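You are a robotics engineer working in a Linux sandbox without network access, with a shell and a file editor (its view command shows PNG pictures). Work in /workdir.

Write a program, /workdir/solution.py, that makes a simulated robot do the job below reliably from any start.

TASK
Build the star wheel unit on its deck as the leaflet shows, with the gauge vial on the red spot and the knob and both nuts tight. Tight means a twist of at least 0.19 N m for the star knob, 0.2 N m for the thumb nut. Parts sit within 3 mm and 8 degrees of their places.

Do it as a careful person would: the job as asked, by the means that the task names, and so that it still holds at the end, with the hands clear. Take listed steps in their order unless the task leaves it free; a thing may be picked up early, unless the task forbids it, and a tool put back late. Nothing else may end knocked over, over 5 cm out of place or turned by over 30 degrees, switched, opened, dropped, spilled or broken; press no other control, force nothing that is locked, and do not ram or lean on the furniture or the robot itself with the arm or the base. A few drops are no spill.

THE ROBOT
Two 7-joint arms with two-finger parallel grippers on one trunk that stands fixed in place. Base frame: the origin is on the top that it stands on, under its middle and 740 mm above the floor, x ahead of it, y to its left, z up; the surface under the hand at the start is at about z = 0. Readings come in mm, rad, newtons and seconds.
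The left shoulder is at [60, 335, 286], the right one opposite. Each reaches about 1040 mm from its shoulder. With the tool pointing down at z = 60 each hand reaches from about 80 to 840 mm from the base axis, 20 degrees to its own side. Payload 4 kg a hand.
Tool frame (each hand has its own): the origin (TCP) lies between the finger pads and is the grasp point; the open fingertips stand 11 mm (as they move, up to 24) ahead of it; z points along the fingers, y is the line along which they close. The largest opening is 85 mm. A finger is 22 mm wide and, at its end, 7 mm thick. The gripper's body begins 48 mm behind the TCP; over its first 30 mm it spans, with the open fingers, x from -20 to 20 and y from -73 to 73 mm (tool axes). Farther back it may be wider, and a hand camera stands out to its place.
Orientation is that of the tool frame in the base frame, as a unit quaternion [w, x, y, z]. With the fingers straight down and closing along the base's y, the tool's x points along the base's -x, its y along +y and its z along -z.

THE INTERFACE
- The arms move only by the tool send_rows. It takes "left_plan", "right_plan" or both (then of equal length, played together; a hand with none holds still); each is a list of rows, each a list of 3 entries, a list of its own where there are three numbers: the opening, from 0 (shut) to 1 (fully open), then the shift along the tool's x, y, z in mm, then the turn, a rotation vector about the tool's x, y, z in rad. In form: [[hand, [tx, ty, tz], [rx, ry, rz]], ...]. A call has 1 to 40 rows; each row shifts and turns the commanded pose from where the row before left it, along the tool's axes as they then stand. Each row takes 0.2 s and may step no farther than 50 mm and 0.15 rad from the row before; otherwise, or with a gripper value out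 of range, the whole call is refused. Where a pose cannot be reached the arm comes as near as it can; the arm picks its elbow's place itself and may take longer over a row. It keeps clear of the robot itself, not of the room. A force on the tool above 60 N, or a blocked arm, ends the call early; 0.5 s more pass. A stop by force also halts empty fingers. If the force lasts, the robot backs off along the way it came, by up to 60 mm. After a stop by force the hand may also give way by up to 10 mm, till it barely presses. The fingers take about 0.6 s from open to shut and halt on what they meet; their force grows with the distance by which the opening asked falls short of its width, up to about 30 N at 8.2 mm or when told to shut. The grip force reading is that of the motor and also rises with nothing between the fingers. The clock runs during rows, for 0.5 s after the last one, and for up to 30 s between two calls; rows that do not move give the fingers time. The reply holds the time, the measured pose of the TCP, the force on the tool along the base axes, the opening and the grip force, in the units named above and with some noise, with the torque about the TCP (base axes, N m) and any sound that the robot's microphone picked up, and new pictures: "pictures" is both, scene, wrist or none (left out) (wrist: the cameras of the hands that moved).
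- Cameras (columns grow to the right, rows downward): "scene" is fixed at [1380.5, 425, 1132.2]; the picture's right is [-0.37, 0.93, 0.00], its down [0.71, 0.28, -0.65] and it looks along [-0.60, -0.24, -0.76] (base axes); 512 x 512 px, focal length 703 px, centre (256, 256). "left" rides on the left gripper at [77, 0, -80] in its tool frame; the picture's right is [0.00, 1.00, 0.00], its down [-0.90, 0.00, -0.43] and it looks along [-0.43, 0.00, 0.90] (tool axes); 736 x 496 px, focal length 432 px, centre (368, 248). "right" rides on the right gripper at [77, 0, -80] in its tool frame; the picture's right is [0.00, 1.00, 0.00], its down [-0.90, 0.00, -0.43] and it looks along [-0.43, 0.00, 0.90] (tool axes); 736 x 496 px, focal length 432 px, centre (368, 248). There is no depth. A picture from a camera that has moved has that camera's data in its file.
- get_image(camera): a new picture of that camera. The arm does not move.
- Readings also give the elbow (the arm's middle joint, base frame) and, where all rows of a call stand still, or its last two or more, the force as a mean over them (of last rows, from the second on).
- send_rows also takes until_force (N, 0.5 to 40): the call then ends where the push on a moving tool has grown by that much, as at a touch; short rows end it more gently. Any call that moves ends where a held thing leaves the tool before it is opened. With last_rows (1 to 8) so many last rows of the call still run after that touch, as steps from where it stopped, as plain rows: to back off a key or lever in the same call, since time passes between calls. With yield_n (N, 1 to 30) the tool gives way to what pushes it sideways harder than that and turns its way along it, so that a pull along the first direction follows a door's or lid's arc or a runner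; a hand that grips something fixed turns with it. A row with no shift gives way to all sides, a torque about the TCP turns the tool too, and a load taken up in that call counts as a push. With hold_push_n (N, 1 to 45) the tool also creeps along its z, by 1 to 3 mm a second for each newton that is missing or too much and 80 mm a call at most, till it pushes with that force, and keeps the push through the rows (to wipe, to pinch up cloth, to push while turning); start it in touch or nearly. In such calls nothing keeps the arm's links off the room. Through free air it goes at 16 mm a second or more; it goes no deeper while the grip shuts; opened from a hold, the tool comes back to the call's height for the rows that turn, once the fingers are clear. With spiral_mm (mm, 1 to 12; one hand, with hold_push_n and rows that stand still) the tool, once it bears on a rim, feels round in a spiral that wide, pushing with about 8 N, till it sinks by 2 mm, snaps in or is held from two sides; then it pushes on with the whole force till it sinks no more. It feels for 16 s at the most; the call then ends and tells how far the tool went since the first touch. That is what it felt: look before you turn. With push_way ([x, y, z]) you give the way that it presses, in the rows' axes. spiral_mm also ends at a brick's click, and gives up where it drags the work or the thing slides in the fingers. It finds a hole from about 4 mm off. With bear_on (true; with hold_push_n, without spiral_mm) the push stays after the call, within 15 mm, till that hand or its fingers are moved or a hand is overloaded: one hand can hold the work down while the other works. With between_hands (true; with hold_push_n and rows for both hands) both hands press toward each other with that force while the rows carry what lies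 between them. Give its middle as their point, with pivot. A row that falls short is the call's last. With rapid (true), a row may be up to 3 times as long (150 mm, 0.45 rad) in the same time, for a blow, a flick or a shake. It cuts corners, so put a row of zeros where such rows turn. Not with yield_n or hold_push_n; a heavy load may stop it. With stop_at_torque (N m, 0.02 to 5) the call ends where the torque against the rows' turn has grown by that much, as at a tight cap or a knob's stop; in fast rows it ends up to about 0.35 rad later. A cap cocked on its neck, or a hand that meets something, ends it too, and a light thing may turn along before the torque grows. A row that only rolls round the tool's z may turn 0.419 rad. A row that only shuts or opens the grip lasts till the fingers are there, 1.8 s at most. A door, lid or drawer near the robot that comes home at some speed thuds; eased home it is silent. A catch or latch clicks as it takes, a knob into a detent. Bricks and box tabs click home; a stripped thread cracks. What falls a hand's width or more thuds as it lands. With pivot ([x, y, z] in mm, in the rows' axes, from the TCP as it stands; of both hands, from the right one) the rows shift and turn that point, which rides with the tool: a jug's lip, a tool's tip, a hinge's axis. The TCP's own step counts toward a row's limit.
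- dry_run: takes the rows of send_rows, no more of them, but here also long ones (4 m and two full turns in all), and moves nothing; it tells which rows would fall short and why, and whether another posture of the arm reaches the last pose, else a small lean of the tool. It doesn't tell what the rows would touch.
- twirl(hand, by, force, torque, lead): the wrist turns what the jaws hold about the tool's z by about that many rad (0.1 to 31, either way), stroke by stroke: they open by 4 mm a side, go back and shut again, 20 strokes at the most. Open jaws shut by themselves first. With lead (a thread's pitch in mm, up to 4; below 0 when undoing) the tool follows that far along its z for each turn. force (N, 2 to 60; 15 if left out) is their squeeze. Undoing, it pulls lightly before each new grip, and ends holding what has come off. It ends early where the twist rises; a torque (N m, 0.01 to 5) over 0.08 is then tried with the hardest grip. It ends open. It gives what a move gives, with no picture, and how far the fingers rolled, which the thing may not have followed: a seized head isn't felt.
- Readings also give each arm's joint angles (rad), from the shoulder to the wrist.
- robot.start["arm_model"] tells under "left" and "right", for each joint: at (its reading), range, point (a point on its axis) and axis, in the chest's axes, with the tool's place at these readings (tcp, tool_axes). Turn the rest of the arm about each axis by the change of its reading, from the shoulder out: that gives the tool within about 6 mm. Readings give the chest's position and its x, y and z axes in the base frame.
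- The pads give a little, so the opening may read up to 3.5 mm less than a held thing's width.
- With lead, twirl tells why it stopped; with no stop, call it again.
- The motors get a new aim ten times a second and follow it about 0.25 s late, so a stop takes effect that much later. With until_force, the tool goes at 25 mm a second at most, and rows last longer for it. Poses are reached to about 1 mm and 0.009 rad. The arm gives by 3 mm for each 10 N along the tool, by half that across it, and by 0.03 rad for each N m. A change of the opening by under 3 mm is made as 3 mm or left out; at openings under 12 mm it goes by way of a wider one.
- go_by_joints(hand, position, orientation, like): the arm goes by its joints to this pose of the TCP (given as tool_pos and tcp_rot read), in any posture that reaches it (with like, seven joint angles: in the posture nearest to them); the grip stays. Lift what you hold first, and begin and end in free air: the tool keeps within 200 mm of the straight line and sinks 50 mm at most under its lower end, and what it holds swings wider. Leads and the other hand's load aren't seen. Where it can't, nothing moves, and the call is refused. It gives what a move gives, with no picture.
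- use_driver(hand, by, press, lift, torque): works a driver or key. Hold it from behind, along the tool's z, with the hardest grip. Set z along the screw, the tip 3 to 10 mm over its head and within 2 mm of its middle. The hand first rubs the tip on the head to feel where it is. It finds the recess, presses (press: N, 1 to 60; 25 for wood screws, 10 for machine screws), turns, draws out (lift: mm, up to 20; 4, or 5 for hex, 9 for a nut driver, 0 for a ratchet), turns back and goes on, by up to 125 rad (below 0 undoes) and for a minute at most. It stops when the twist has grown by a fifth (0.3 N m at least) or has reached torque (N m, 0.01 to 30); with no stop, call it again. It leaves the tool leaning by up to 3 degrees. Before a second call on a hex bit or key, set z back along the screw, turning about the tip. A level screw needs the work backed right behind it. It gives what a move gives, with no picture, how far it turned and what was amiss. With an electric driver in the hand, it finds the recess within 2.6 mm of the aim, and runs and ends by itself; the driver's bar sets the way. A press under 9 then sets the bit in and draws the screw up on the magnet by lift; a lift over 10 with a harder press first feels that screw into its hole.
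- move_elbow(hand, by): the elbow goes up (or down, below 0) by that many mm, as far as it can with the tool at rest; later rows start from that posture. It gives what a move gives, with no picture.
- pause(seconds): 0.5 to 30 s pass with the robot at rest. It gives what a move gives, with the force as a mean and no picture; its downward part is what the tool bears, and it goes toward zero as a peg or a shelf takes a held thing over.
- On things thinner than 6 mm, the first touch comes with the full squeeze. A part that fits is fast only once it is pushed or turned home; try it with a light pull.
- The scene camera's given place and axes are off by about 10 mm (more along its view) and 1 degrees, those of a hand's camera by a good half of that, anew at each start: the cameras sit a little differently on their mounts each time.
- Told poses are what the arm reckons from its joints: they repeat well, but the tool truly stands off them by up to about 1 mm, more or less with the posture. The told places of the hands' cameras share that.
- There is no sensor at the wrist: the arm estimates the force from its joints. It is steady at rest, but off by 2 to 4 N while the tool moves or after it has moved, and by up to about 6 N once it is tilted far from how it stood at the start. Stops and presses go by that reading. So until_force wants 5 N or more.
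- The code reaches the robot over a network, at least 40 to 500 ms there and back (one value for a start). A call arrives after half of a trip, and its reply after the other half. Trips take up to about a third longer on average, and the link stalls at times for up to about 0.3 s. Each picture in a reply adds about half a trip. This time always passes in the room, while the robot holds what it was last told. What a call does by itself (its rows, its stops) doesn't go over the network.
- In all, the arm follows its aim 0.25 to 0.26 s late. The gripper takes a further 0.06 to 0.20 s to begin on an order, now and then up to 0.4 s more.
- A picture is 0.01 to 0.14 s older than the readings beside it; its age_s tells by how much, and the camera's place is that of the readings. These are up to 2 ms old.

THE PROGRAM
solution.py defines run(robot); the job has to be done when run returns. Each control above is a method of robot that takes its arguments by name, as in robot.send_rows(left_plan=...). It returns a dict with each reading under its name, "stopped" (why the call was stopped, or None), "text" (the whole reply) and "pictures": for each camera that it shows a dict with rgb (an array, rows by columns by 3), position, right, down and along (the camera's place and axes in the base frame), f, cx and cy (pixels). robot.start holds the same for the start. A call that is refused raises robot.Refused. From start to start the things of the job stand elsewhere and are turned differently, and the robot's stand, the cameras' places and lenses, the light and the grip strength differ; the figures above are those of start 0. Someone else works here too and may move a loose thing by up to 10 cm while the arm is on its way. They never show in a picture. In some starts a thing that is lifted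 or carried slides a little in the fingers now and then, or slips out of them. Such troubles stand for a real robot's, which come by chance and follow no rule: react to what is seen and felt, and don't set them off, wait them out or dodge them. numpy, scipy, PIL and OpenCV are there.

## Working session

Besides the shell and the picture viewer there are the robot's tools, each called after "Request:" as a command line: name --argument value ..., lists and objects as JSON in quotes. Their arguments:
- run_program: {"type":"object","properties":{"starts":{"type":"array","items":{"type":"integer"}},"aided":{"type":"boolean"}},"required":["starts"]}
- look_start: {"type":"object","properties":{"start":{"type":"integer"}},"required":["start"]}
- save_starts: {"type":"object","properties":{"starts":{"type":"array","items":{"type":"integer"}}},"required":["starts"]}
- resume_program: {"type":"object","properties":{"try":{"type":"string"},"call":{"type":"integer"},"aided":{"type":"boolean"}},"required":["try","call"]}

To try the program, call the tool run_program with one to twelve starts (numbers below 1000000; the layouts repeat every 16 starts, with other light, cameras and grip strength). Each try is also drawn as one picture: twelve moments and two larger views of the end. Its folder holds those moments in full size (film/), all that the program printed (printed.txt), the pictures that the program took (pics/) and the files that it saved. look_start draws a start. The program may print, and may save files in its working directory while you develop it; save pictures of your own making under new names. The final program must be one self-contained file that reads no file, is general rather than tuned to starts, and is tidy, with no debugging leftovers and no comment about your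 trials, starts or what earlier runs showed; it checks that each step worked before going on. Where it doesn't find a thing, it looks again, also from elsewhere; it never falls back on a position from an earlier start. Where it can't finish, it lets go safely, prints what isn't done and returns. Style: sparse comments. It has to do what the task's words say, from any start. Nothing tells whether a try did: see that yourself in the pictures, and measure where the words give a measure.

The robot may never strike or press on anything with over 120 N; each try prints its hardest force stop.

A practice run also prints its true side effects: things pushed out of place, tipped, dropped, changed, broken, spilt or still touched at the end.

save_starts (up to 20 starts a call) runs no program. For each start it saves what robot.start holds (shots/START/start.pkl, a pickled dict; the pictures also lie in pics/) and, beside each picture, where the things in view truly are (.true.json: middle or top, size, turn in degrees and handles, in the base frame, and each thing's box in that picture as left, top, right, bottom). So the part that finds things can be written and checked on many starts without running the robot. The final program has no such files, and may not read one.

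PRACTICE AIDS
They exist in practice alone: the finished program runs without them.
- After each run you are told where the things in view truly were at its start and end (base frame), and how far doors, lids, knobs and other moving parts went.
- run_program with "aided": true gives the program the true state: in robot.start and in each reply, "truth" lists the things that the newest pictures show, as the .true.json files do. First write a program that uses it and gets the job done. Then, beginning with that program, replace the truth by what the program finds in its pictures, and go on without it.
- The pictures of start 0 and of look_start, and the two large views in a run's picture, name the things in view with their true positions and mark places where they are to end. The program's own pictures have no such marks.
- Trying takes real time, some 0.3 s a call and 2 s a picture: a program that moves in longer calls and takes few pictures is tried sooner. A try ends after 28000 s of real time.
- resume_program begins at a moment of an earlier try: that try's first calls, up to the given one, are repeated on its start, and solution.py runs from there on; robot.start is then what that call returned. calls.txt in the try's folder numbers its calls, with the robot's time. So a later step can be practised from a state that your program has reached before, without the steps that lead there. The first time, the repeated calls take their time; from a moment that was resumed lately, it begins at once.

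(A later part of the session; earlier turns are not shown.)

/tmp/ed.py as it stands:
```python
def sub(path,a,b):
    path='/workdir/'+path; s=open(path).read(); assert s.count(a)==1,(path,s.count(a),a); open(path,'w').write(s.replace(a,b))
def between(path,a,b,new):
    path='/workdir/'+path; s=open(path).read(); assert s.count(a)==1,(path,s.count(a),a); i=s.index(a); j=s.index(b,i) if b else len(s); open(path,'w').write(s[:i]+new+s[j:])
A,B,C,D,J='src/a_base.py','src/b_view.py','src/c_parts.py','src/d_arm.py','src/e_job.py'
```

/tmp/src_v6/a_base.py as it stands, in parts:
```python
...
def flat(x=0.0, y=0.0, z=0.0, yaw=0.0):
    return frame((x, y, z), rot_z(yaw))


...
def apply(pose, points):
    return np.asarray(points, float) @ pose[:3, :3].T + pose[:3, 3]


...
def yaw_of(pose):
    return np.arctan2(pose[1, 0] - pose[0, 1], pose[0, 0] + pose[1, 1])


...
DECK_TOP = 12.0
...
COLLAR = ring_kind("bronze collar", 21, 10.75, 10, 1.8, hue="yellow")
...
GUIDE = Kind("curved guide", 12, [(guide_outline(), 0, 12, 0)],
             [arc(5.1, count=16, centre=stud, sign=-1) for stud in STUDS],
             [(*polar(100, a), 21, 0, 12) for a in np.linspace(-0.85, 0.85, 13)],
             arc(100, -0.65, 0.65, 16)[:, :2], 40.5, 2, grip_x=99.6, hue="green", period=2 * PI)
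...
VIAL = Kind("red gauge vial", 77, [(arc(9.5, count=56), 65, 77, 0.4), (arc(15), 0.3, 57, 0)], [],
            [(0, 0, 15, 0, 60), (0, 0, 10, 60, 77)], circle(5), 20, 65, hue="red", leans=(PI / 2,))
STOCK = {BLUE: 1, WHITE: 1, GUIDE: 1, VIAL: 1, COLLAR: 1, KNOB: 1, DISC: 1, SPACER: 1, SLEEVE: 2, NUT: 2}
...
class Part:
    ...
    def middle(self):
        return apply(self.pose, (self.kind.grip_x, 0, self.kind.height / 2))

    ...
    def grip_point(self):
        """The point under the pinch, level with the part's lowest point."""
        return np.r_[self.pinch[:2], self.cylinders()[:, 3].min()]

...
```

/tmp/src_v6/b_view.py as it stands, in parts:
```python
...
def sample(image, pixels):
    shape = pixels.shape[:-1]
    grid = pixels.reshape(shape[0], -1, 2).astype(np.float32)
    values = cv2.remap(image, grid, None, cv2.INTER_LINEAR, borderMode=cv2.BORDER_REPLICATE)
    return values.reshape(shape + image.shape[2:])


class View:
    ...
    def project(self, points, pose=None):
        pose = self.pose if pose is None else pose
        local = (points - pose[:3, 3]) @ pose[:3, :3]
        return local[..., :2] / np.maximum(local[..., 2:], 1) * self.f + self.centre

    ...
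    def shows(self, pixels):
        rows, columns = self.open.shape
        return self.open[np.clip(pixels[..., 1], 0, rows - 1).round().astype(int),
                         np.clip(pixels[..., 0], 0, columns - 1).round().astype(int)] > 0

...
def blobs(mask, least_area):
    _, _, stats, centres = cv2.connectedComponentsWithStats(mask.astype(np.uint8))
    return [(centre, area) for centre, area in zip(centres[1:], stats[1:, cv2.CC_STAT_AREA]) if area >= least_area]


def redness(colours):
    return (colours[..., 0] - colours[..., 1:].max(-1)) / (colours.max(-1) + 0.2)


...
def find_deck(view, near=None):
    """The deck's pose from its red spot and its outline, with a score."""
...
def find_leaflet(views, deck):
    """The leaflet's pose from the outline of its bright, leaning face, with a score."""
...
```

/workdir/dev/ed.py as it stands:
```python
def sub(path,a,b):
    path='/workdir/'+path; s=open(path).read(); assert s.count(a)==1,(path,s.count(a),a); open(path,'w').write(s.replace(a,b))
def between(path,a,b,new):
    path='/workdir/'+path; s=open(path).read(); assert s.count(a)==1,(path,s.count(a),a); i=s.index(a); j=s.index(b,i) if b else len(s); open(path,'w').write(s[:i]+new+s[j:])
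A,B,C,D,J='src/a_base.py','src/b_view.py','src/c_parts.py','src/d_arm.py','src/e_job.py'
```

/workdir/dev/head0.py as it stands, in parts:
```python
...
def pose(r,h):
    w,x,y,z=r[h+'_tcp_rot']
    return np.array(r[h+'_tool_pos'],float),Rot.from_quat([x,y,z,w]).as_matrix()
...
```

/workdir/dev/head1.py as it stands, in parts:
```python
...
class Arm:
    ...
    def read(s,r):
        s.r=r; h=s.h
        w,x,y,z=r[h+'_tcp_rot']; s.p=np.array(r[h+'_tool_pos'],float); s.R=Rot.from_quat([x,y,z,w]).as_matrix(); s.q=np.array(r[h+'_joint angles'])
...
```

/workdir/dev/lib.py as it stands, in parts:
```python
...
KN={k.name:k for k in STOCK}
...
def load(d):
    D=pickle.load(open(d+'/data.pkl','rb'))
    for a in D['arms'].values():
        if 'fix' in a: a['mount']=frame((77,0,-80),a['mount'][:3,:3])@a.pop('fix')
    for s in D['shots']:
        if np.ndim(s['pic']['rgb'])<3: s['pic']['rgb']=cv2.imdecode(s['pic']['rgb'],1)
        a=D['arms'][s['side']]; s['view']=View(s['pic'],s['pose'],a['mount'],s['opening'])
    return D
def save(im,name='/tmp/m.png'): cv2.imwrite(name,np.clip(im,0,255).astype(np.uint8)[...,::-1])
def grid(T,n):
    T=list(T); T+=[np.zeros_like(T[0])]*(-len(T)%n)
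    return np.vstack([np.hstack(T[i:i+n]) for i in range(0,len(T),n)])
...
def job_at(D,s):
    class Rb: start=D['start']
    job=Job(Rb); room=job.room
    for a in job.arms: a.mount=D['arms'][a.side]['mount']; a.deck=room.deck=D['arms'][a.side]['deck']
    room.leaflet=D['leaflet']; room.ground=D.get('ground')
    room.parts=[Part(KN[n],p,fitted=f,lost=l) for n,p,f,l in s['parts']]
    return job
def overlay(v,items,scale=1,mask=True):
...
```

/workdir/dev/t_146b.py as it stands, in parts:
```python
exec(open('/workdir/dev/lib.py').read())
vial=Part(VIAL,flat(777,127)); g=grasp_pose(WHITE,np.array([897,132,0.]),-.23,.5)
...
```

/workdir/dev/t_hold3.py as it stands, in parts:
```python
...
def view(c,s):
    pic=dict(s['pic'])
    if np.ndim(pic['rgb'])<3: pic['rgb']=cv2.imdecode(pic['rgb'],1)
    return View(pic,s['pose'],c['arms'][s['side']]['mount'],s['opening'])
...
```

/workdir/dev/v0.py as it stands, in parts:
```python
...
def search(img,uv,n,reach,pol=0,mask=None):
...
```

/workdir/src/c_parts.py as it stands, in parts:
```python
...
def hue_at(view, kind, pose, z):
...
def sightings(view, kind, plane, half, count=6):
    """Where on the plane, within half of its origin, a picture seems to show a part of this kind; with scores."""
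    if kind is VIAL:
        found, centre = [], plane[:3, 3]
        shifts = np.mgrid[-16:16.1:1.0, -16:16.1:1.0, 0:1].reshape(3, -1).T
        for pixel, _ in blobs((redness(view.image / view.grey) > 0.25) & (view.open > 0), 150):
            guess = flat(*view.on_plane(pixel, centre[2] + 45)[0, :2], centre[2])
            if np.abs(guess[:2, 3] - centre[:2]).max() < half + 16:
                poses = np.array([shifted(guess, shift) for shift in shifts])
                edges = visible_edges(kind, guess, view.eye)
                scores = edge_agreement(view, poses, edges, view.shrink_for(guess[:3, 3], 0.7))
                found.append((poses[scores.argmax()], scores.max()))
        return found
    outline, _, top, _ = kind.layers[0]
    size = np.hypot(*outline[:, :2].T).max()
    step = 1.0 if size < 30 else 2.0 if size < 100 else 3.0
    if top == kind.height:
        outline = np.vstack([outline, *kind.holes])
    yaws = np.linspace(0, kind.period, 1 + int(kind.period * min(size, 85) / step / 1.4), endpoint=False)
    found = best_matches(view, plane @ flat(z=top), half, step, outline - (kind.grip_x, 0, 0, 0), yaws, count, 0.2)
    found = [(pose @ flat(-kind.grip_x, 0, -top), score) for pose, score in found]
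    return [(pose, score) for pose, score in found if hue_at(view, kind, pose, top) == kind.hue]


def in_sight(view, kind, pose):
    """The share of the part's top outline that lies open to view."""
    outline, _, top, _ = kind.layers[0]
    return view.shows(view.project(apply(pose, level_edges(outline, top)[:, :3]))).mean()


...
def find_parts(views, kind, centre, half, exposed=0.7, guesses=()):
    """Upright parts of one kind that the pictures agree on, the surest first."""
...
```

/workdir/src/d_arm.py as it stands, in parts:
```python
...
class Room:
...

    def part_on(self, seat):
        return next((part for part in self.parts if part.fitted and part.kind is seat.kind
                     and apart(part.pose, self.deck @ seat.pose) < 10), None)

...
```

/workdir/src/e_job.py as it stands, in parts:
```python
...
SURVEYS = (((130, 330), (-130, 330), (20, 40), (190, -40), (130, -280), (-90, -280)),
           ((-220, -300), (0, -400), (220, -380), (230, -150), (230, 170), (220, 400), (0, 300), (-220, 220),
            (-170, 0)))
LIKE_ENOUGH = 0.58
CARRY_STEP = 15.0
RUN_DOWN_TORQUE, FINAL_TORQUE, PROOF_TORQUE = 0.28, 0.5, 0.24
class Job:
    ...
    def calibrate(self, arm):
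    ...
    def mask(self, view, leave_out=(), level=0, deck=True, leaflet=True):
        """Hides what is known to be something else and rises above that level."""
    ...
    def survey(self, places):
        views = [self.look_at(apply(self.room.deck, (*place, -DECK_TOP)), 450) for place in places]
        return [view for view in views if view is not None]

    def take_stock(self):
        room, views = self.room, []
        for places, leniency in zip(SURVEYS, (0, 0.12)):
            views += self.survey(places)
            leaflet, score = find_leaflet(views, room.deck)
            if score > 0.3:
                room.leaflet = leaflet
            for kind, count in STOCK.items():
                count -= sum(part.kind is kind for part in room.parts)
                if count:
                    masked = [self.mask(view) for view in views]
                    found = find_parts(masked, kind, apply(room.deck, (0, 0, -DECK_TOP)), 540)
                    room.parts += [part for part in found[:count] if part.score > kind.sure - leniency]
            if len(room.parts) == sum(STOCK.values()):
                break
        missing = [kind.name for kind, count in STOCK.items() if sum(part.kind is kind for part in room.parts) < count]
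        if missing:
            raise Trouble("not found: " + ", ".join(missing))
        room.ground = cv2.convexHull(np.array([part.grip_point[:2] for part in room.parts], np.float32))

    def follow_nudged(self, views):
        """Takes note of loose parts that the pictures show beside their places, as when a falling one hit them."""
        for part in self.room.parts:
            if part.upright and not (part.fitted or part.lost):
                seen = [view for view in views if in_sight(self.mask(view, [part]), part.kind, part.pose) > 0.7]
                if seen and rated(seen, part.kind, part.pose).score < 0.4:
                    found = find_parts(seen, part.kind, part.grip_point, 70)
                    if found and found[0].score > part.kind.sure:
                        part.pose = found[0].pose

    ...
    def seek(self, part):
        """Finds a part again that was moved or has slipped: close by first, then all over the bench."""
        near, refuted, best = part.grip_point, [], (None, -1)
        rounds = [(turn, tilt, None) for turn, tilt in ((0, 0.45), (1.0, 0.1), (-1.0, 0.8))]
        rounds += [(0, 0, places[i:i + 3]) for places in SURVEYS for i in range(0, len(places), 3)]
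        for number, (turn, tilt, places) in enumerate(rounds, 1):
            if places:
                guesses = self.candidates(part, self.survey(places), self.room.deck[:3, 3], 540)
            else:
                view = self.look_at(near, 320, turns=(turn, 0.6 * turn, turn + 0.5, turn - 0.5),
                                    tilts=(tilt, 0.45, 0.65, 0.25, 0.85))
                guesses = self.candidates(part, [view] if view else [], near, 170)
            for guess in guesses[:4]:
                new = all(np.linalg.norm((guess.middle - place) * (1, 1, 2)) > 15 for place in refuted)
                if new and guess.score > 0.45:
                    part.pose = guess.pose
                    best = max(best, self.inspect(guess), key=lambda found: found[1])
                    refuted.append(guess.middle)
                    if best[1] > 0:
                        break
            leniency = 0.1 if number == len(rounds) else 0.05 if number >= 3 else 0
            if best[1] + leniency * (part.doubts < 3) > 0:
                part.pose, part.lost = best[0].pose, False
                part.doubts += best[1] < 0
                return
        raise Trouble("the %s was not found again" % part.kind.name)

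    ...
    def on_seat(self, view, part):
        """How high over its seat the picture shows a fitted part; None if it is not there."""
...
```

Request:
run_program --starts '[146]' --aided true

```text
start 146: the program ran to its end; ended at 255 s after 116 calls; force stops 0; side effects: none; picture: runs/045_start146/film.png
truly, at the start (base frame, mm): bronze collar middle [346.0, 273.0, 5.0], turned 158.0 degrees; white star wheel middle [894.0, 132.0, 11.0], turned 168.0 degrees; black spacer middle [657.0, 160.0, 7.0], turned 56.0 degrees; blue star wheel middle [905.0, -93.0, 11.0], turned -30.0 degrees; curved guide middle [284.0, -197.0, 6.0], turned -98.0 degrees; red gauge vial middle [777.0, 127.0, 39.0], turned 112.0 degrees; clamp disc middle [513.0, -115.0, 5.0], turned -26.0 degrees; steel sleeve middle [231.0, -4.0, 11.0], turned 56.0 degrees; steel sleeve middle [328.0, 110.0, 11.0], turned -86.0 degrees; star knob middle [304.0, -33.0, 14.0], turned 112.0 degrees; thumb nut middle [489.0, 244.0, 13.0], turned -6.0 degrees; thumb nut middle [356.0, 29.0, 13.0], turned 108.0 degrees; leaflet middle [598.0, -302.0, 133.0], turned 177.0 degrees
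truly, at the end (base frame, mm): bronze collar middle [346.0, 273.0, 5.0], turned 158.0 degrees; white star wheel middle [894.0, 132.0, 11.0], turned 168.0 degrees; black spacer middle [657.0, 160.0, 7.0], turned 56.0 degrees; blue star wheel middle [905.0, -93.0, 11.0], turned -30.0 degrees; curved guide middle [284.0, -197.0, 6.0], turned -98.0 degrees; red gauge vial middle [777.0, 127.0, 39.0], turned 112.0 degrees; clamp disc middle [513.0, -115.0, 5.0], turned -26.0 degrees; steel sleeve middle [231.0, -4.0, 11.0], turned 56.0 degrees; steel sleeve middle [328.0, 110.0, 11.0], turned -86.0 degrees; star knob middle [304.0, -33.0, 14.0], turned 112.0 degrees; thumb nut middle [489.0, 244.0, 13.0], turned -6.0 degrees; thumb nut middle [356.0, 29.0, 13.0], turned 108.0 degrees; leaflet middle [598.0, -302.0, 133.0], turned 177.0 degrees
Traceback (most recent call last):
  File "solution.py", line 2062, in run
    try: DEV_RUN(job)
         ~~~~~~~^^^^^
  File "solution.py", line 2079, in DEV_RUN
    job.take_stock()
    ~~~~~~~~~~~~~~^^
  File "solution.py", line 2030, in g
    try: r=f(self,*a,**k)
           ~^^^^^^^^^^^^^
  File "solution.py", line 1615, in take_stock
    raise Trouble("not found: " + ", ".join(missing))
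<run_path>.Trouble: not found: bronze collar

time 254.7 calls 116 real 308
```

```bash
cd /workdir && cat runs/045_start146/log.txt | head -20; cat > dev/t_146c.py <<'EOF'
exec(open('/workdir/dev/lib.py').read())
D=load('runs/045_start146')
for k,a in D['arms'].items(): print(k,a['deck'][:3,3],np.degrees(yaw_of(a['deck'])),a['mount'][:3,3])
print('leaflet',D['leaflet'][:3,3],np.degrees(yaw_of(D['leaflet'])))
S=[s for s in D['shots'] if 'take_stock' in s['tag']]
job=job_at(D,S[-1])
for p in job.room.parts: print(p.kind.name,p.middle)
T=[]
for s in S:
    v=job.mask(s['view']); col=flat(346,273)
    T.append(cv2.putText(overlay(v,[(COLLAR,col,(255,0,0)),(VIAL,flat(777,127),(0,255,0))]),'%d %s'%(s['call'],s['side']),(10,40),0,1.2,(255,255,0),2))
    print(s['call'],s['side'],'%.2f'%in_sight(v,COLLAR,col),hue_at(v,COLLAR,col,10),v.project(np.array([346,273,10.])))
save(cv2.resize(grid(T,4),None,fx=.55,fy=.55))
EOF
python3 dev/t_146c.py
```

```text
 254.7 #116  take_stock !! not found: bronze collar
 254.7 #116  Traceback (most recent call last):
  File "solution.py", line 2062, in run
    try: DEV_RUN(job)
         ~~~~~~~^^^^^
  File "solution.py", line 2079, in DEV_RUN
    job.take_stock()
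    ~~~~~~~~~~~~~~^^
  File "solution.py", line 2030, in g
    try: r=f(self,*a,**k)
           ~^^^^^^^^^^^^^
  File "solution.py", line 1615, in take_stock
    raise Trouble("not found: " + ", ".join(missing))
<run_path>.Trouble: not found: bronze collar

left [599.62  -0.31  12.19] 89.97778202702685 [ 76.88  -0.96 -82.7 ]
right [600.     0.21  12.12] 90.0382636442498 [ 77.83   0.76 -88.75]
leaflet [ 600.14 -203.79    0.12] 87.17347466859567
blue star wheel [904.13 -93.97  11.09]
white star wheel [893.67 130.55  11.04]
curved guide [ 266.13 -194.74    6.12]
red gauge vial [335.29 250.9   38.61]
star knob [303.67 -33.18  14.13]
clamp disc [ 512.76 -114.82    5.1 ]
black spacer [656.41 160.14   7.15]
steel sleeve [327.42 110.12  11.06]
steel sleeve [230.57  -3.57  11.05]
thumb nut [489.04 243.86  13.14]
thumb nut [355.98  29.34  13.05]
58 left 0.62 yellow [415.65 399.92]
68 right 0.31 yellow [694.39  25.72]
74 right 0.58 yellow [ 43.19 277.43]
80 left 0.00 None [355.39 549.15]
82 left 0.00 None [353.65 956.97]
84 left 0.00 None [ 258.33 1117.36]
87 right 0.00 None [-356.13  859.03]
89 right 0.00 None [-527.68 1155.09]
95 left 0.00 None [ 397.75 1106.57]
97 left 0.00 None [385.01 647.4 ]
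99 left 0.69 yellow [278.62 278.81]
101 left 0.48 yellow [219.69 182.84]
103 left 0.00 None [423.81 514.16]
110 right 0.00 None [252.83 725.31]
116 right 0.00 None [-122.4   368.12]
```

View /tmp/m.png

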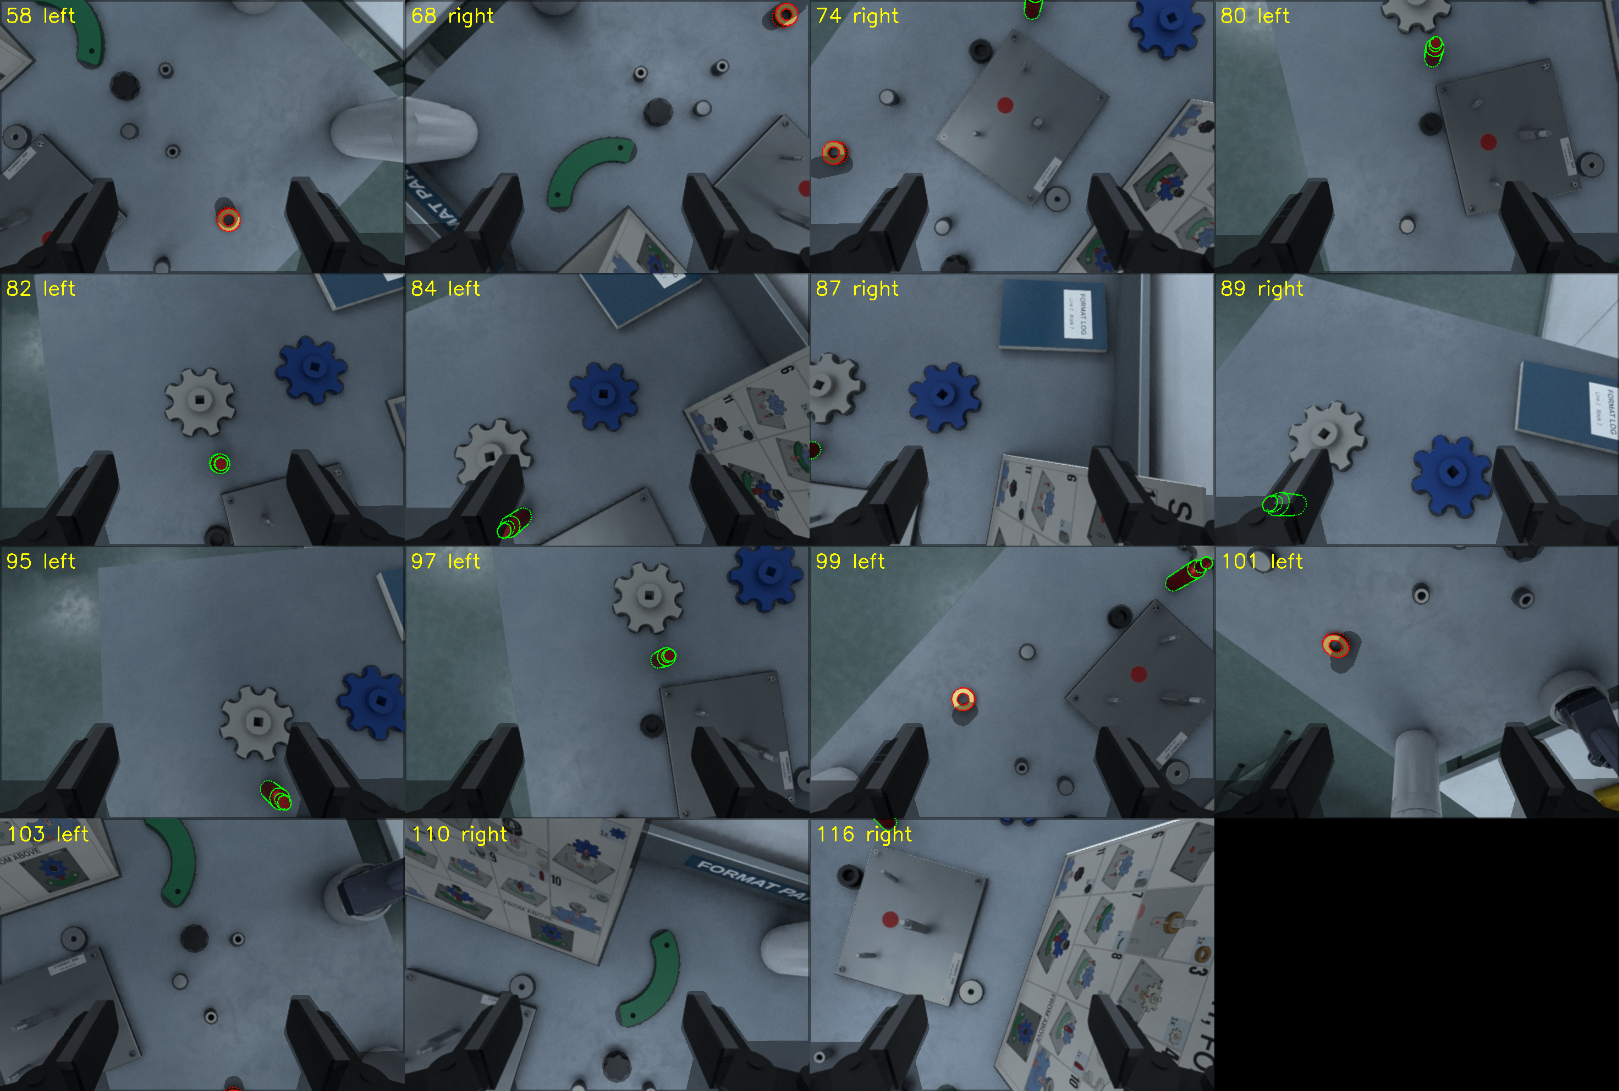

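```bash
cd /workdir && cat > dev/mk_stock.py <<'EOF'
exec(open('/workdir/dev/lib.py').read())
import os
os.makedirs('/tmp/stock',exist_ok=True)
for d in sorted(glob.glob('runs/0*')):
    if int(d[5:8])<24 or not os.path.exists(d+'/data.pkl') or os.path.exists('/tmp/stock/'+d[5:]+'.pkl'): continue
    D=pickle.load(open(d+'/data.pkl','rb'))
    S=[s for s in D['shots'] if 'take_stock' in s['tag']]
    if not S: continue
    truth={}
    for s in [dict(truth=D['start'].get('truth'))]+[s for s in D['shots'] if s['call']<=S[-1]['call']]:
        for t in s['truth'] or []: truth[(t['name'],tuple(t['centre']))]=t
    pickle.dump(dict(shots=S,arms=D['arms'],leaflet=D['leaflet'],start=D['start'],truth=list(truth.values())),open('/tmp/stock/'+d[5:]+'.pkl','wb'))
EOF
python3 dev/mk_stock.py; ls /tmp/stock | wc -l; cat > dev/t_stock.py <<'EOF'
exec(open('/workdir/dev/lib.py').read())
def loadstock(f):
    D=pickle.load(open(f,'rb'))
    for s in D['shots']:
        if np.ndim(s['pic']['rgb'])<3: s['pic']['rgb']=cv2.imdecode(s['pic']['rgb'],1)
        s['view']=View(s['pic'],s['pose'],D['arms'][s['side']]['mount'],s['opening'])
    return D
def err(D,p):
    m=apply(p.pose,(82.5 if p.kind is GUIDE else 0,0,p.kind.height/2))
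    return min([np.linalg.norm(np.array(t['centre'])-m) for t in D['truth'] if t['name']==p.kind.name],default=-1)
EOF
cat > dev/t_stock1.py <<'EOF'
exec(open('/workdir/dev/t_stock.py').read())
for f in sorted(glob.glob('/tmp/stock/*.pkl')):
    D=loadstock(f); job=job_at(D,D['shots'][0]); job.room.parts=[]
    V=[job.mask(s['view']) for s in D['shots'][:6]]
    found=find_parts(V,VIAL,apply(job.room.deck,(0,0,-12)),540)
    red={}
    for name,z in (('red gauge vial',60),('bronze collar',10)):
        t=[t for t in D['truth'] if t['name']==name]
        if not t: continue
        k=KN[name]; P=np.c_[k.face+t[0]['centre'][:2],np.full(16,k.height)]
        red[name[:3]]=[round(float(np.median(redness(sample(v.image,v.project(P)[None])[0]/v.grey))),2) for v in V if v.shows(v.project(P)).all()]
    print(f[11:-4],['%.2f e%.0f'%(p.score,err(D,p)) for p in found[:3]],red,flush=True)
EOF
python3 dev/t_stock1.py
```

```text
47
025_start63 ['0.68 e1', '0.21 e653'] {'red': [0.69, 0.71], 'bro': [0.24, 0.26, 0.24, 0.25]}
025_start65 ['0.82 e0'] {'red': [0.71, 0.65], 'bro': [0.25, 0.23]}
027_start66 ['0.82 e2'] {'red': [0.68, 0.71, 0.7], 'bro': [0.09, 0.25, 0.24]}
027_start67 ['0.76 e1'] {'red': [0.69, 0.69, 0.7, 0.7], 'bro': [0.2, 0.22]}
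027_start68 ['0.72 e1'] {'red': [0.71, 0.71], 'bro': [0.26, 0.12, 0.19, 0.24]}
027_start72 ['0.75 e0'] {'red': [0.69, 0.69], 'bro': [0.24]}
027_start73 ['0.74 e1'] {'red': [0.71, 0.71], 'bro': [0.2, 0.09]}
027_start77 ['0.74 e0'] {'red': [0.72, 0.71], 'bro': [0.24, 0.25, 0.23]}
028_start68 ['0.73 e1', '0.39 e622'] {'red': [0.71, 0.71], 'bro': [0.25, 0.14, 0.21, 0.24]}
028_start72 ['0.73 e1'] {'red': [0.69, 0.7], 'bro': [0.24]}
029_start66 ['0.81 e2'] {'red': [0.69, 0.72, 0.7], 'bro': [0.11, 0.25, 0.24]}
029_start68 ['0.72 e1'] {'red': [0.71, 0.71], 'bro': [0.26, 0.14, 0.21, 0.25]}
029_start72 ['0.73 e1'] {'red': [0.69, 0.7], 'bro': [0.24]}
029_start77 ['0.73 e1'] {'red': [0.72, 0.71], 'bro': [0.24, 0.25, 0.18]}
030_start66 ['0.84 e2'] {'red': [0.68, 0.72, 0.71], 'bro': [0.15, 0.25, 0.24]}
030_start68 ['0.72 e0'] {'red': [0.71, 0.71], 'bro': [0.25, 0.11, 0.22, 0.24]}
030_start72 ['0.73 e0'] {'red': [0.69, 0.69], 'bro': [0.24]}
030_start77 ['0.73 e0'] {'red': [0.72, 0.71], 'bro': [0.25, 0.25, 0.23]}
032_start100 ['0.74 e1'] {'red': [0.71, 0.7], 'bro': [0.25, 0.18, 0.23, 0.24]}
032_start101 ['0.89 e1'] {'red': [0.71, 0.69], 'bro': [0.25, 0.24, 0.23]}
032_start102 ['0.69 e2'] {'red': [0.7, 0.7], 'bro': [0.11, 0.13]}
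032_start119 ['0.80 e1'] {'red': [0.68, 0.69, 0.71, 0.7], 'bro': [0.23, 0.23]}
033_start104 ['0.83 e1'] {'red': [0.7, 0.7], 'bro': [0.25]}
033_start105 ['0.77 e1'] {'red': [0.71, 0.7], 'bro': [0.25, 0.22]}
033_start106 ['0.74 e1'] {'red': [0.7, 0.73], 'bro': [0.25, 0.26, 0.24, 0.25]}
033_start107 ['0.78 e1', '0.27 e546'] {'red': [0.71, 0.71], 'bro': [0.24, 0.25, 0.24]}
033_start108 ['0.81 e1'] {'red': [0.69, 0.71], 'bro': [0.24, 0.21]}
033_start111 ['0.78 e1'] {'red': [0.68, 0.69], 'bro': [0.23, 0.25, 0.24]}
035_start120 ['0.78 e1'] {'red': [0.7, 0.7], 'bro': [0.24]}
035_start121 ['0.79 e2'] {'red': [0.7, 0.7], 'bro': [0.14, 0.19]}
035_start122 ['0.72 e1'] {'red': [0.69, 0.72], 'bro': [0.25, 0.25, 0.24]}
035_start123 ['0.72 e1', '0.28 e546'] {'red': [0.69, 0.71], 'bro': [0.24, 0.26, 0.23]}
035_start124 ['0.72 e1'] {'red': [0.71, 0.71], 'bro': [0.25, 0.25]}
035_start125 ['0.82 e2'] {'red': [0.7, 0.69], 'bro': [0.24, 0.24, 0.19]}
036_start126 ['0.77 e2', '0.63 e562'] {'red': [0.71, 0.7], 'bro': [0.25, 0.25]}
036_start127 ['0.76 e1', '0.19 e654'] {'red': [0.72, 0.72], 'bro': [0.24, 0.26, 0.24, 0.25]}
036_start128 ['0.71 e1'] {'red': [0.71, 0.69], 'bro': [0.24, 0.13, 0.09, 0.24]}
036_start129 ['0.86 e1', '0.46 e134'] {'red': [0.71, 0.69], 'bro': [0.25, 0.25]}
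036_start130 ['0.78 e1'] {'red': [0.7, 0.73], 'bro': [0.22, 0.19, 0.24]}
036_start131 ['0.76 e2'] {'red': [0.68, 0.7, 0.73], 'bro': [0.19, 0.22]}
037_start126 ['0.81 e3', '0.61 e561'] {'red': [0.71, 0.71], 'bro': [0.25, 0.25]}
037_start127 ['0.77 e1', '0.21 e654'] {'red': [0.71, 0.71], 'bro': [0.24, 0.26, 0.24, 0.25]}
037_start129 ['0.88 e1', '0.46 e133'] {'red': [0.71, 0.69], 'bro': [0.25, 0.25]}
037_start131 ['0.75 e2'] {'red': [0.67, 0.7, 0.73], 'bro': [0.2, 0.21]}
040_start139 ['0.75 e1', '0.28 e545'] {'red': [0.7, 0.71], 'bro': [0.25, 0.26, 0.25]}
040_start142 ['0.74 e1'] {'red': [0.71, 0.71], 'bro': [0.24, 0.22]}
045_start146 ['0.82 e459', '0.76 e1'] {'red': [0.7, 0.72], 'bro': [0.25, 0.25, 0.24]}
```

```bash
cd /workdir && python3 - <<'EOF'
exec(open('/workdir/dev/ed.py').read())
sub(C,"blobs((redness(view.image / view.grey) > 0.25) & (view.open > 0), 150)","blobs((redness(view.image / view.grey) > 0.42) & (view.open > 0), 150)")
EOF
cat > dev/t_stock2.py <<'EOF'
exec(open('/workdir/dev/t_stock.py').read())
files=sorted(glob.glob('/tmp/stock/*.pkl'))[int(sys.argv[1])::int(sys.argv[2])]
for f in files:
    D=loadstock(f); job=job_at(D,D['shots'][0]); room=job.room; room.parts=[]
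    views=[s['view'] for s in D['shots'][:6]]; row=[]
    for kind,count in STOCK.items():
        found=find_parts([job.mask(v) for v in views],kind,apply(room.deck,(0,0,-12)),540)
        good=[p for p in found if 0<=err(D,p)<6]; bad=[p for p in found if p not in good]
        row.append((kind.name,[round(float(p.score),2) for p in good],[(round(float(p.score),2),p.middle[:2].round().tolist()) for p in bad[:1]]))
        room.parts+=good[:count]
    print(json.dumps([f[11:-4],row]),flush=True)
EOF
(python3 dev/t_stock2.py 0 2 > /tmp/a0.txt & python3 dev/t_stock2.py 1 2 > /tmp/a1.txt; wait); cat > dev/t_stock3.py <<'EOF'
import json,numpy as np
R=[json.loads(l) for f in('/tmp/a0.txt','/tmp/a1.txt') for l in open(f)]
for i in range(10):
    name=R[0][1][i][0]; n=2 if name in('steel sleeve','thumb nut') else 1
    g=sorted((min(r[1][i][1][:n]) if len(r[1][i][1])>=n else -1,r[0]) for r in R)
    b=sorted(((r[1][i][2][0][0],r[0],r[1][i][2][0][1]) for r in R if r[1][i][2]),reverse=True)
    print(name,'true: median %.2f'%np.median([x[0] for x in g]),'lowest',g[:4],'\n     false:',b[:4])
EOF
python3 dev/t_stock3.py
```

```text
blue star wheel true: median 0.89 lowest [(0.79, '032_start101'), (0.8, '035_start121'), (0.8, '035_start122'), (0.81, '033_start106')] 
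     false: []
white star wheel true: median 0.89 lowest [(0.75, '029_start72'), (0.76, '027_start72'), (0.76, '037_start131'), (0.78, '028_start72')] 
     false: []
curved guide true: median 0.95 lowest [(0.82, '027_start68'), (0.84, '029_start68'), (0.84, '036_start131'), (0.88, '025_start65')] 
     false: []
red gauge vial true: median 0.76 lowest [(0.68, '032_start102'), (0.69, '025_start63'), (0.71, '036_start128'), (0.72, '027_start68')] 
     false: []
bronze collar true: median 0.90 lowest [(0.72, '036_start131'), (0.79, '027_start66'), (0.79, '032_start100'), (0.79, '032_start119')] 
     false: []
star knob true: median 0.77 lowest [(0.52, '036_start131'), (0.55, '037_start131'), (0.65, '035_start121'), (0.65, '035_start124')] 
     false: [(0.55, '035_start124', [180.0, 182.0]), (0.55, '035_start123', [533.0, -138.0]), (0.53, '032_start101', [368.0, -322.0]), (0.52, '036_start128', [188.0, 113.0])]
clamp disc true: median 0.93 lowest [(0.77, '030_start72'), (0.77, '032_start100'), (0.78, '030_start66'), (0.79, '029_start66')] 
     false: [(0.52, '027_start72', [375.0, -332.0]), (0.5, '028_start72', [375.0, -332.0]), (0.49, '029_start72', [375.0, -332.0]), (0.49, '029_start66', [660.0, 158.0])]
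black spacer true: median 0.72 lowest [(0.56, '029_start68'), (0.59, '040_start142'), (0.6, '030_start68'), (0.62, '032_start100')] 
     false: [(0.58, '029_start72', [573.0, -282.0]), (0.57, '028_start72', [573.0, -283.0]), (0.56, '030_start72', [574.0, -282.0]), (0.56, '027_start72', [575.0, -283.0])]
steel sleeve true: median 0.85 lowest [(0.65, '036_start129'), (0.69, '037_start129'), (0.71, '036_start131'), (0.73, '025_start65')] 
     false: [(0.68, '032_start100', [198.0, -433.0]), (0.66, '028_start72', [783.0, -309.0]), (0.65, '035_start120', [783.0, -303.0]), (0.65, '030_start72', [783.0, -303.0])]
thumb nut true: median 0.83 lowest [(0.66, '035_start121'), (0.67, '036_start131'), (0.69, '029_start77'), (0.7, '027_start77')] 
     false: [(0.69, '035_start120', [780.0, -306.0]), (0.63, '025_start63', [781.0, -304.0]), (0.62, '033_start104', [783.0, -308.0]), (0.6, '036_start127', [782.0, -306.0])]
```

```bash
cd /workdir && python3 - <<'EOF'
exec(open('/workdir/dev/ed.py').read())
between(J,'''    def take_stock(self):''','''    def follow_nudged(self, views):''','''    def pick_out(self, views, kinds, leniency):
        """Adds the parts of these kinds that the pictures show to the known ones."""
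        room = self.room
        for kind in dict.fromkeys(kinds):
            found = find_parts([self.mask(view) for view in views], kind, apply(room.deck, (0, 0, -DECK_TOP)), 540)
            room.parts += [part for part in found[:room.missing().count(kind)] if part.score > kind.sure - leniency]

    def take_stock(self):
        """Finds all parts; those that stay unseen are marked for a closer search."""
        room, views = self.room, []
        for places, leniency in zip(SURVEYS, (0, LENIENCY)):
            if room.missing():
                views += self.survey(places)
                leaflet, score = find_leaflet(views, room.deck)
                if score > 0.3:
                    room.leaflet = leaflet
                self.pick_out(views, room.missing(), leniency)
        if room.missing():
            # A missing part may have been taken for another: all are picked out anew, the missing ones first.
            known, missing, room.parts = room.parts, room.missing(), []
            self.pick_out(views, missing, 0)
            self.pick_out(views, room.missing(), LENIENCY)
            if room.missing():
                room.parts = known
        room.parts += [Part(kind, flat(*room.deck[:2, 3]), lost=True) for kind in room.missing()]
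        room.ground = cv2.convexHull(np.array([part.grip_point[:2] for part in room.parts], np.float32))

''')
sub(J,'LIKE_ENOUGH = 0.58\n','LIKE_ENOUGH, LENIENCY = 0.58, 0.12\n')
sub(J,'the %s was not found again','the %s was not found')
sub(D,'''    def part_on(self, seat):''','''    def missing(self):
        """The kind of each part that is not known yet."""
        return [kind for kind, count in STOCK.items()
                for _ in range(count - sum(part.kind is kind for part in self.parts))]

    def part_on(self, seat):''')
EOF
cat > dev/t_stock4.py <<'EOF'
exec(open('/workdir/dev/t_stock.py').read())
if len(sys.argv)>3:
    src=open('/workdir/src/c_parts.py').read().replace('> 0.42)','> 0.25)'); exec(src)
for f in sorted(glob.glob('/tmp/stock/%s*.pkl'%sys.argv[1])):
    D=loadstock(f); job=job_at(D,D['shots'][0]); room=job.room; room.parts=[]
    V=[s['view'] for s in D['shots']]; it=iter([V[:6],V[6:]]); job.survey=lambda places: next(it)
    real=job.pick_out; n=[0]
    def po(*a): n[0]+=1; return real(*a)
    job.pick_out=po; t=time.time()
    job.take_stock()
    print(f[11:-4],len(V),'passes',n[0],'%.0fs'%(time.time()-t),[(p.kind.name,round(p.score,2),round(err(D,p)),p.lost) for p in room.parts if p.lost or not 0<=err(D,p)<5],flush=True)
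EOF
echo old threshold; python3 dev/t_stock4.py 045 x old; echo new; (python3 dev/t_stock4.py '0[24]' x > /tmp/a0.txt & python3 dev/t_stock4.py 03 x > /tmp/a1.txt; wait); cat /tmp/a0.txt /tmp/a1.txt
```

```text
old threshold
045_start146 15 passes 4 80s []
new
Still running in the background as job /tmp/bash_jobs.1000/d9299020a36a (pid 11532).
```

```bash
cd /workdir && cat /tmp/bash_jobs.1000/d9299020a36a/stdout /tmp/bash_jobs.1000/d9299020a36a/stderr
```

```text
old threshold
045_start146 15 passes 4 80s []
new
025_start63 15 passes 2 41s []
025_start65 15 passes 2 39s []
027_start66 6 passes 1 22s []
027_start67 6 passes 1 23s []
027_start68 6 passes 1 20s []
027_start72 6 passes 1 24s []
027_start73 15 passes 2 36s []
027_start77 15 passes 2 39s []
028_start68 6 passes 1 23s []
028_start72 6 passes 1 22s []
029_start66 6 passes 1 22s []
029_start68 15 passes 2 42s []
029_start72 6 passes 1 25s []
029_start77 15 passes 2 41s []
040_start139 6 passes 1 23s []
040_start142 15 passes 2 42s []
045_start146 15 passes 1 31s []
030_start66 6 passes 1 23s []
030_start68 15 passes 2 40s []
030_start72 6 passes 1 23s []
030_start77 6 passes 1 23s []
032_start100 15 passes 2 38s []
032_start101 6 passes 1 22s []
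032_start102 15 passes 2 34s []
032_start119 6 passes 1 23s []
033_start104 6 passes 1 23s []
033_start105 6 passes 1 22s []
033_start106 6 passes 1 20s []
033_start107 6 passes 1 22s []
033_start108 6 passes 1 23s []
033_start111 6 passes 1 24s []
035_start120 6 passes 1 26s []
035_start121 15 passes 2 40s []
035_start122 15 passes 2 39s []
035_start123 6 passes 1 23s []
035_start124 6 passes 1 32s []
035_start125 15 passes 2 42s []
036_start126 6 passes 1 23s []
036_start127 6 passes 1 24s []
036_start128 6 passes 1 22s []
036_start129 15 passes 2 38s []
036_start130 6 passes 1 22s []
036_start131 15 passes 2 49s []
037_start126 6 passes 1 20s []
037_start127 6 passes 1 24s []
037_start129 15 passes 2 39s []
037_start131 15 passes 2 50s []
```

```bash
cd /workdir && cat > dev/t_audit.py <<'EOF'
exec(open('/workdir/dev/lib.py').read())
import os
def tints(view,kind,pose,z):
    pixels = view.project(apply(pose, np.c_[kind.face, np.full(len(kind.face), z)]))
    pixels = pixels[view.shows(pixels)]
    if len(pixels) < 3: return None
    colour = np.median(sample(view.image, pixels[None])[0], 0) / view.grey
    red, green, blue = colour / (colour.max() + 0.15)
    t={"red": red - max(green, blue) - 0.1, "green": green - max(red, blue), "blue": blue - max(red, green), "yellow": min(red, green) - blue, "grey": 0.11}
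    o=max((k for k in t if k!=kind.hue),key=t.get)
    return float(t[kind.hue]-t[o]),o
out=open('/tmp/audit.txt','w')
def rec(what,val,*where): print(json.dumps([what,float(val),' '.join(map(str,where))]),file=out,flush=True)
for d in sorted(glob.glob('runs/03[2-7]*')+glob.glob('runs/040*')+glob.glob('runs/025*')):
    if not os.path.exists(d+'/data.pkl'): continue
    D=load(d); S=D['shots']
    if S[0]['call']>10: continue
    V=[View(D['start']['pictures']['scene'])]+[View(s['pic'],s['pose'],D['arms'][s['side']]['mount']) for s in S[:2]]
    deck,sc=max((find_deck(v) for v in V),key=lambda f:f[1]); rec('deck',sc,d)
    if deck is not None: rec('leaflet',find_leaflet(V,deck)[1],d)
    first=[i for i,s in enumerate(S) if 'take_stock' in s['tag']][0]
    class Rb: start=D['start']
    for arm in Job(Rb).arms:
        views=[View(s['pic'],s['pose'],arm.mount,s['opening']) for s in S[2:first] if s['side']==arm.side]
        sg=[(v,*find_deck(v,D['arms'][arm.side]['deck'])) for v in views]; sg=[(v,k) for v,k,sc in sg if sc>.35]
        rec('calib sightings',len(sg),d,arm.side)
        if len(sg)>=4: rec('calib',calibrate(arm.mount,views,sg)[2],d,arm.side)
    for s in S:
        tag=s['tag']
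        if not(tag.endswith('close_look') or tag.endswith('confirm') or tag.endswith('centre_on')): continue
        job=job_at(D,s); v=s['view']; tcp=s['pose'][:3,3]
        if tag.endswith('close_look'):
            part=min([p for p in job.room.parts if not p.fitted],key=lambda p:np.hypot(*(p.pinch-tcp)[:2]))
            m=apply(part.pose,(82.5 if part.kind is GUIDE else 0,0,part.kind.height/2))
            e=min([np.linalg.norm(np.array(t['centre'])-m) for t in s['truth'] or [] if t['name']==part.kind.name],default=99)
            if e>4: continue
            job.mask(v,[part],part.middle[2]-part.kind.height/2,deck=False,leaflet=False)
            f=[o for o in find_parts([v],part.kind,part.grip_point,40,.3,[part.pose]) if np.linalg.norm(o.grip_point-part.grip_point)<7]
            rec('close '+part.kind.name,(f[0].score if f else 0)-part.kind.sure+.3,d,s['call'])
            t=tints(v,part.kind,part.pose,part.kind.layers[0][2])
            if t: rec('hue '+part.kind.name,t[0],d,s['call'],t[1])
        else:
            fit=[p for p in job.room.parts if p.fitted]
            part=min(fit,key=lambda p:np.hypot(*(p.pinch-tcp)[:2])-.2*(p.pose[2,3]))
            real=fit_part; got=[]
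            def fp(*a,**k): r=real(*a,**k); got.append(r[1]); return r
            fit_part=fp; job.on_seat(v,part); fit_part=real
            rec('seat '+part.kind.name,got[0]-.45,d,s['call'])
    del D,S
EOF
timeout 570 python3 dev/t_audit.py; cat > dev/t_audit2.py <<'EOF'
import json,collections,numpy as np
R=collections.defaultdict(list)
for l in open('/tmp/audit.txt'): w,v,where=json.loads(l); R[w].append((round(v,2),where[5:]))
for w in sorted(R): print(w,len(R[w]),'median %.2f'%np.median([v for v,_ in R[w]]),sorted(R[w])[:4])
EOF
python3 dev/t_audit2.py
```

```text
calib 24 median 0.89 [(0.8, '033_start104 right'), (0.82, '032_start102 right'), (0.85, '025_start65 right'), (0.87, '025_start63 left')]
calib sightings 24 median 7.00 [(6.0, '025_start63 left'), (6.0, '033_start104 left'), (7.0, '025_start63 right'), (7.0, '025_start65 left')]
close black spacer 18 median 0.51 [(0.43, '032_start100 196'), (0.46, '032_start100 191'), (0.47, '033_start106 143'), (0.48, '032_start119 150')]
close blue star wheel 22 median 0.54 [(0.45, '033_start105 207'), (0.46, '033_start105 212'), (0.47, '033_start105 231'), (0.5, '033_start105 236')]
close bronze collar 26 median 0.52 [(0.47, '033_start106 80'), (0.49, '033_start106 85'), (0.5, '025_start63 347'), (0.5, '032_start102 113')]
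close clamp disc 14 median 0.52 [(0.48, '032_start101 177'), (0.48, '032_start101 182'), (0.5, '025_start63 184'), (0.5, '033_start111 696')]
close curved guide 26 median 0.54 [(0.49, '033_start105 349'), (0.5, '032_start119 284'), (0.5, '033_start106 294'), (0.51, '032_start119 289')]
close red gauge vial 14 median 0.49 [(0.19, '032_start102 527'), (0.22, '032_start102 532'), (0.34, '033_start105 633'), (0.35, '033_start105 628')]
close star knob 16 median 0.41 [(0.32, '032_start102 493'), (0.34, '032_start102 488'), (0.35, '033_start105 821'), (0.35, '033_start105 826')]
close steel sleeve 32 median 0.43 [(0.39, '033_start108 209'), (0.4, '033_start108 212'), (0.4, '033_start108 535'), (0.41, '032_start102 236')]
close thumb nut 28 median 0.51 [(0.31, '033_start111 285'), (0.31, '033_start111 404'), (0.32, '033_start111 280'), (0.33, '033_start111 399')]
close white star wheel 20 median 0.52 [(0.44, '033_start105 152'), (0.45, '033_start108 112'), (0.48, '033_start108 117'), (0.49, '033_start105 125')]
deck 13 median 0.98 [(0.51, '033_start111'), (0.93, '025_start63'), (0.97, '033_start105'), (0.97, '033_start106')]
hue black spacer 18 median 0.09 [(0.07, '033_start104 149 yellow'), (0.08, '032_start100 191 yellow'), (0.08, '032_start101 151 yellow'), (0.08, '032_start119 150 yellow')]
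hue blue star wheel 22 median 0.26 [(0.2, '033_start111 158 grey'), (0.2, '033_start111 163 grey'), (0.22, '033_start104 174 grey'), (0.23, '032_start102 206 grey')]
hue bronze collar 26 median 0.21 [(0.17, '032_start102 113 red'), (0.17, '032_start102 118 red'), (0.19, '033_start105 102 red'), (0.19, '033_start105 107 red')]
hue clamp disc 14 median 0.08 [(0.06, '033_start105 795 yellow'), (0.07, '033_start105 790 yellow'), (0.08, '025_start63 184 yellow'), (0.08, '025_start63 189 yellow')]
hue curved guide 26 median 0.08 [(0.0, '033_start105 354 grey'), (0.01, '032_start119 284 grey'), (0.01, '032_start119 289 grey'), (0.01, '033_start105 349 grey')]
hue red gauge vial 14 median 0.52 [(0.48, '033_start111 671 grey'), (0.5, '033_start111 676 grey'), (0.51, '032_start102 527 grey'), (0.51, '032_start102 532 grey')]
hue star knob 16 median 0.10 [(0.08, '032_start119 246 yellow'), (0.08, '032_start119 251 yellow'), (0.08, '033_start104 755 yellow'), (0.08, '033_start104 759 yellow')]
hue steel sleeve 32 median 0.09 [(0.05, '033_start105 322 yellow'), (0.07, '033_start105 327 yellow'), (0.08, '025_start63 245 yellow'), (0.08, '032_start102 236 yellow')]
hue thumb nut 28 median 0.08 [(0.03, '033_start105 380 yellow'), (0.06, '033_start105 385 yellow'), (0.07, '033_start104 332 yellow'), (0.07, '033_start104 402 yellow')]
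hue white star wheel 20 median 0.05 [(0.04, '032_start119 123 yellow'), (0.04, '032_start119 128 yellow'), (0.04, '033_start104 124 yellow'), (0.04, '033_start105 152 yellow')]
leaflet 13 median 0.83 [(0.69, '033_start104'), (0.76, '033_start105'), (0.77, '033_start111'), (0.8, '032_start101')]
seat black spacer 7 median 0.38 [(0.33, '032_start119 172'), (0.34, '033_start108 177'), (0.37, '033_start104 171'), (0.38, '032_start102 204')]
seat blue star wheel 7 median 0.47 [(0.41, '033_start104 200'), (0.43, '033_start111 186'), (0.44, '033_start105 289'), (0.47, '032_start119 204')]
seat bronze collar 11 median 0.36 [(-0.37, '033_start104 90'), (-0.16, '033_start104 94'), (-0.02, '033_start104 84'), (0.24, '033_start111 95')]
seat clamp disc 3 median 0.33 [(0.32, '033_start105 818'), (0.33, '033_start104 749'), (0.36, '033_start111 720')]
seat curved guide 5 median 0.42 [(0.24, '033_start106 397'), (0.38, '033_start111 277'), (0.42, '032_start102 377'), (0.44, '033_start105 378')]
seat red gauge vial 3 median 0.24 [(0.17, '033_start111 693'), (0.24, '033_start104 720'), (0.29, '033_start105 788')]
seat star knob 15 median 0.26 [(0.18, '033_start111 784'), (0.21, '033_start105 879'), (0.23, '033_start105 864'), (0.23, '033_start111 792')]
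seat steel sleeve 14 median 0.23 [(-0.36, '033_start104 228'), (-0.26, '033_start104 222'), (-0.24, '033_start104 231'), (0.2, '032_start102 261')]
seat thumb nut 49 median 0.34 [(0.25, '033_start104 372'), (0.26, '033_start104 483'), (0.27, '033_start104 359'), (0.27, '033_start104 388')]
seat white star wheel 8 median 0.46 [(0.35, '032_start102 177'), (0.35, '033_start106 138'), (0.41, '033_start111 124'), (0.46, '032_start101 144')]Traceback (most recent call last):
  File "/workdir/dev/t_audit.py", line 21, in <module>
    first=[i for i,s in enumerate(S) if 'take_stock' in s['tag']][0]
          ~~~~~~~~~~~~~~~~~~~~~~~~~~~~~~~~~~~~~~~~~~~~~~~~~~~~~~~^^^
IndexError: list index out of range
```

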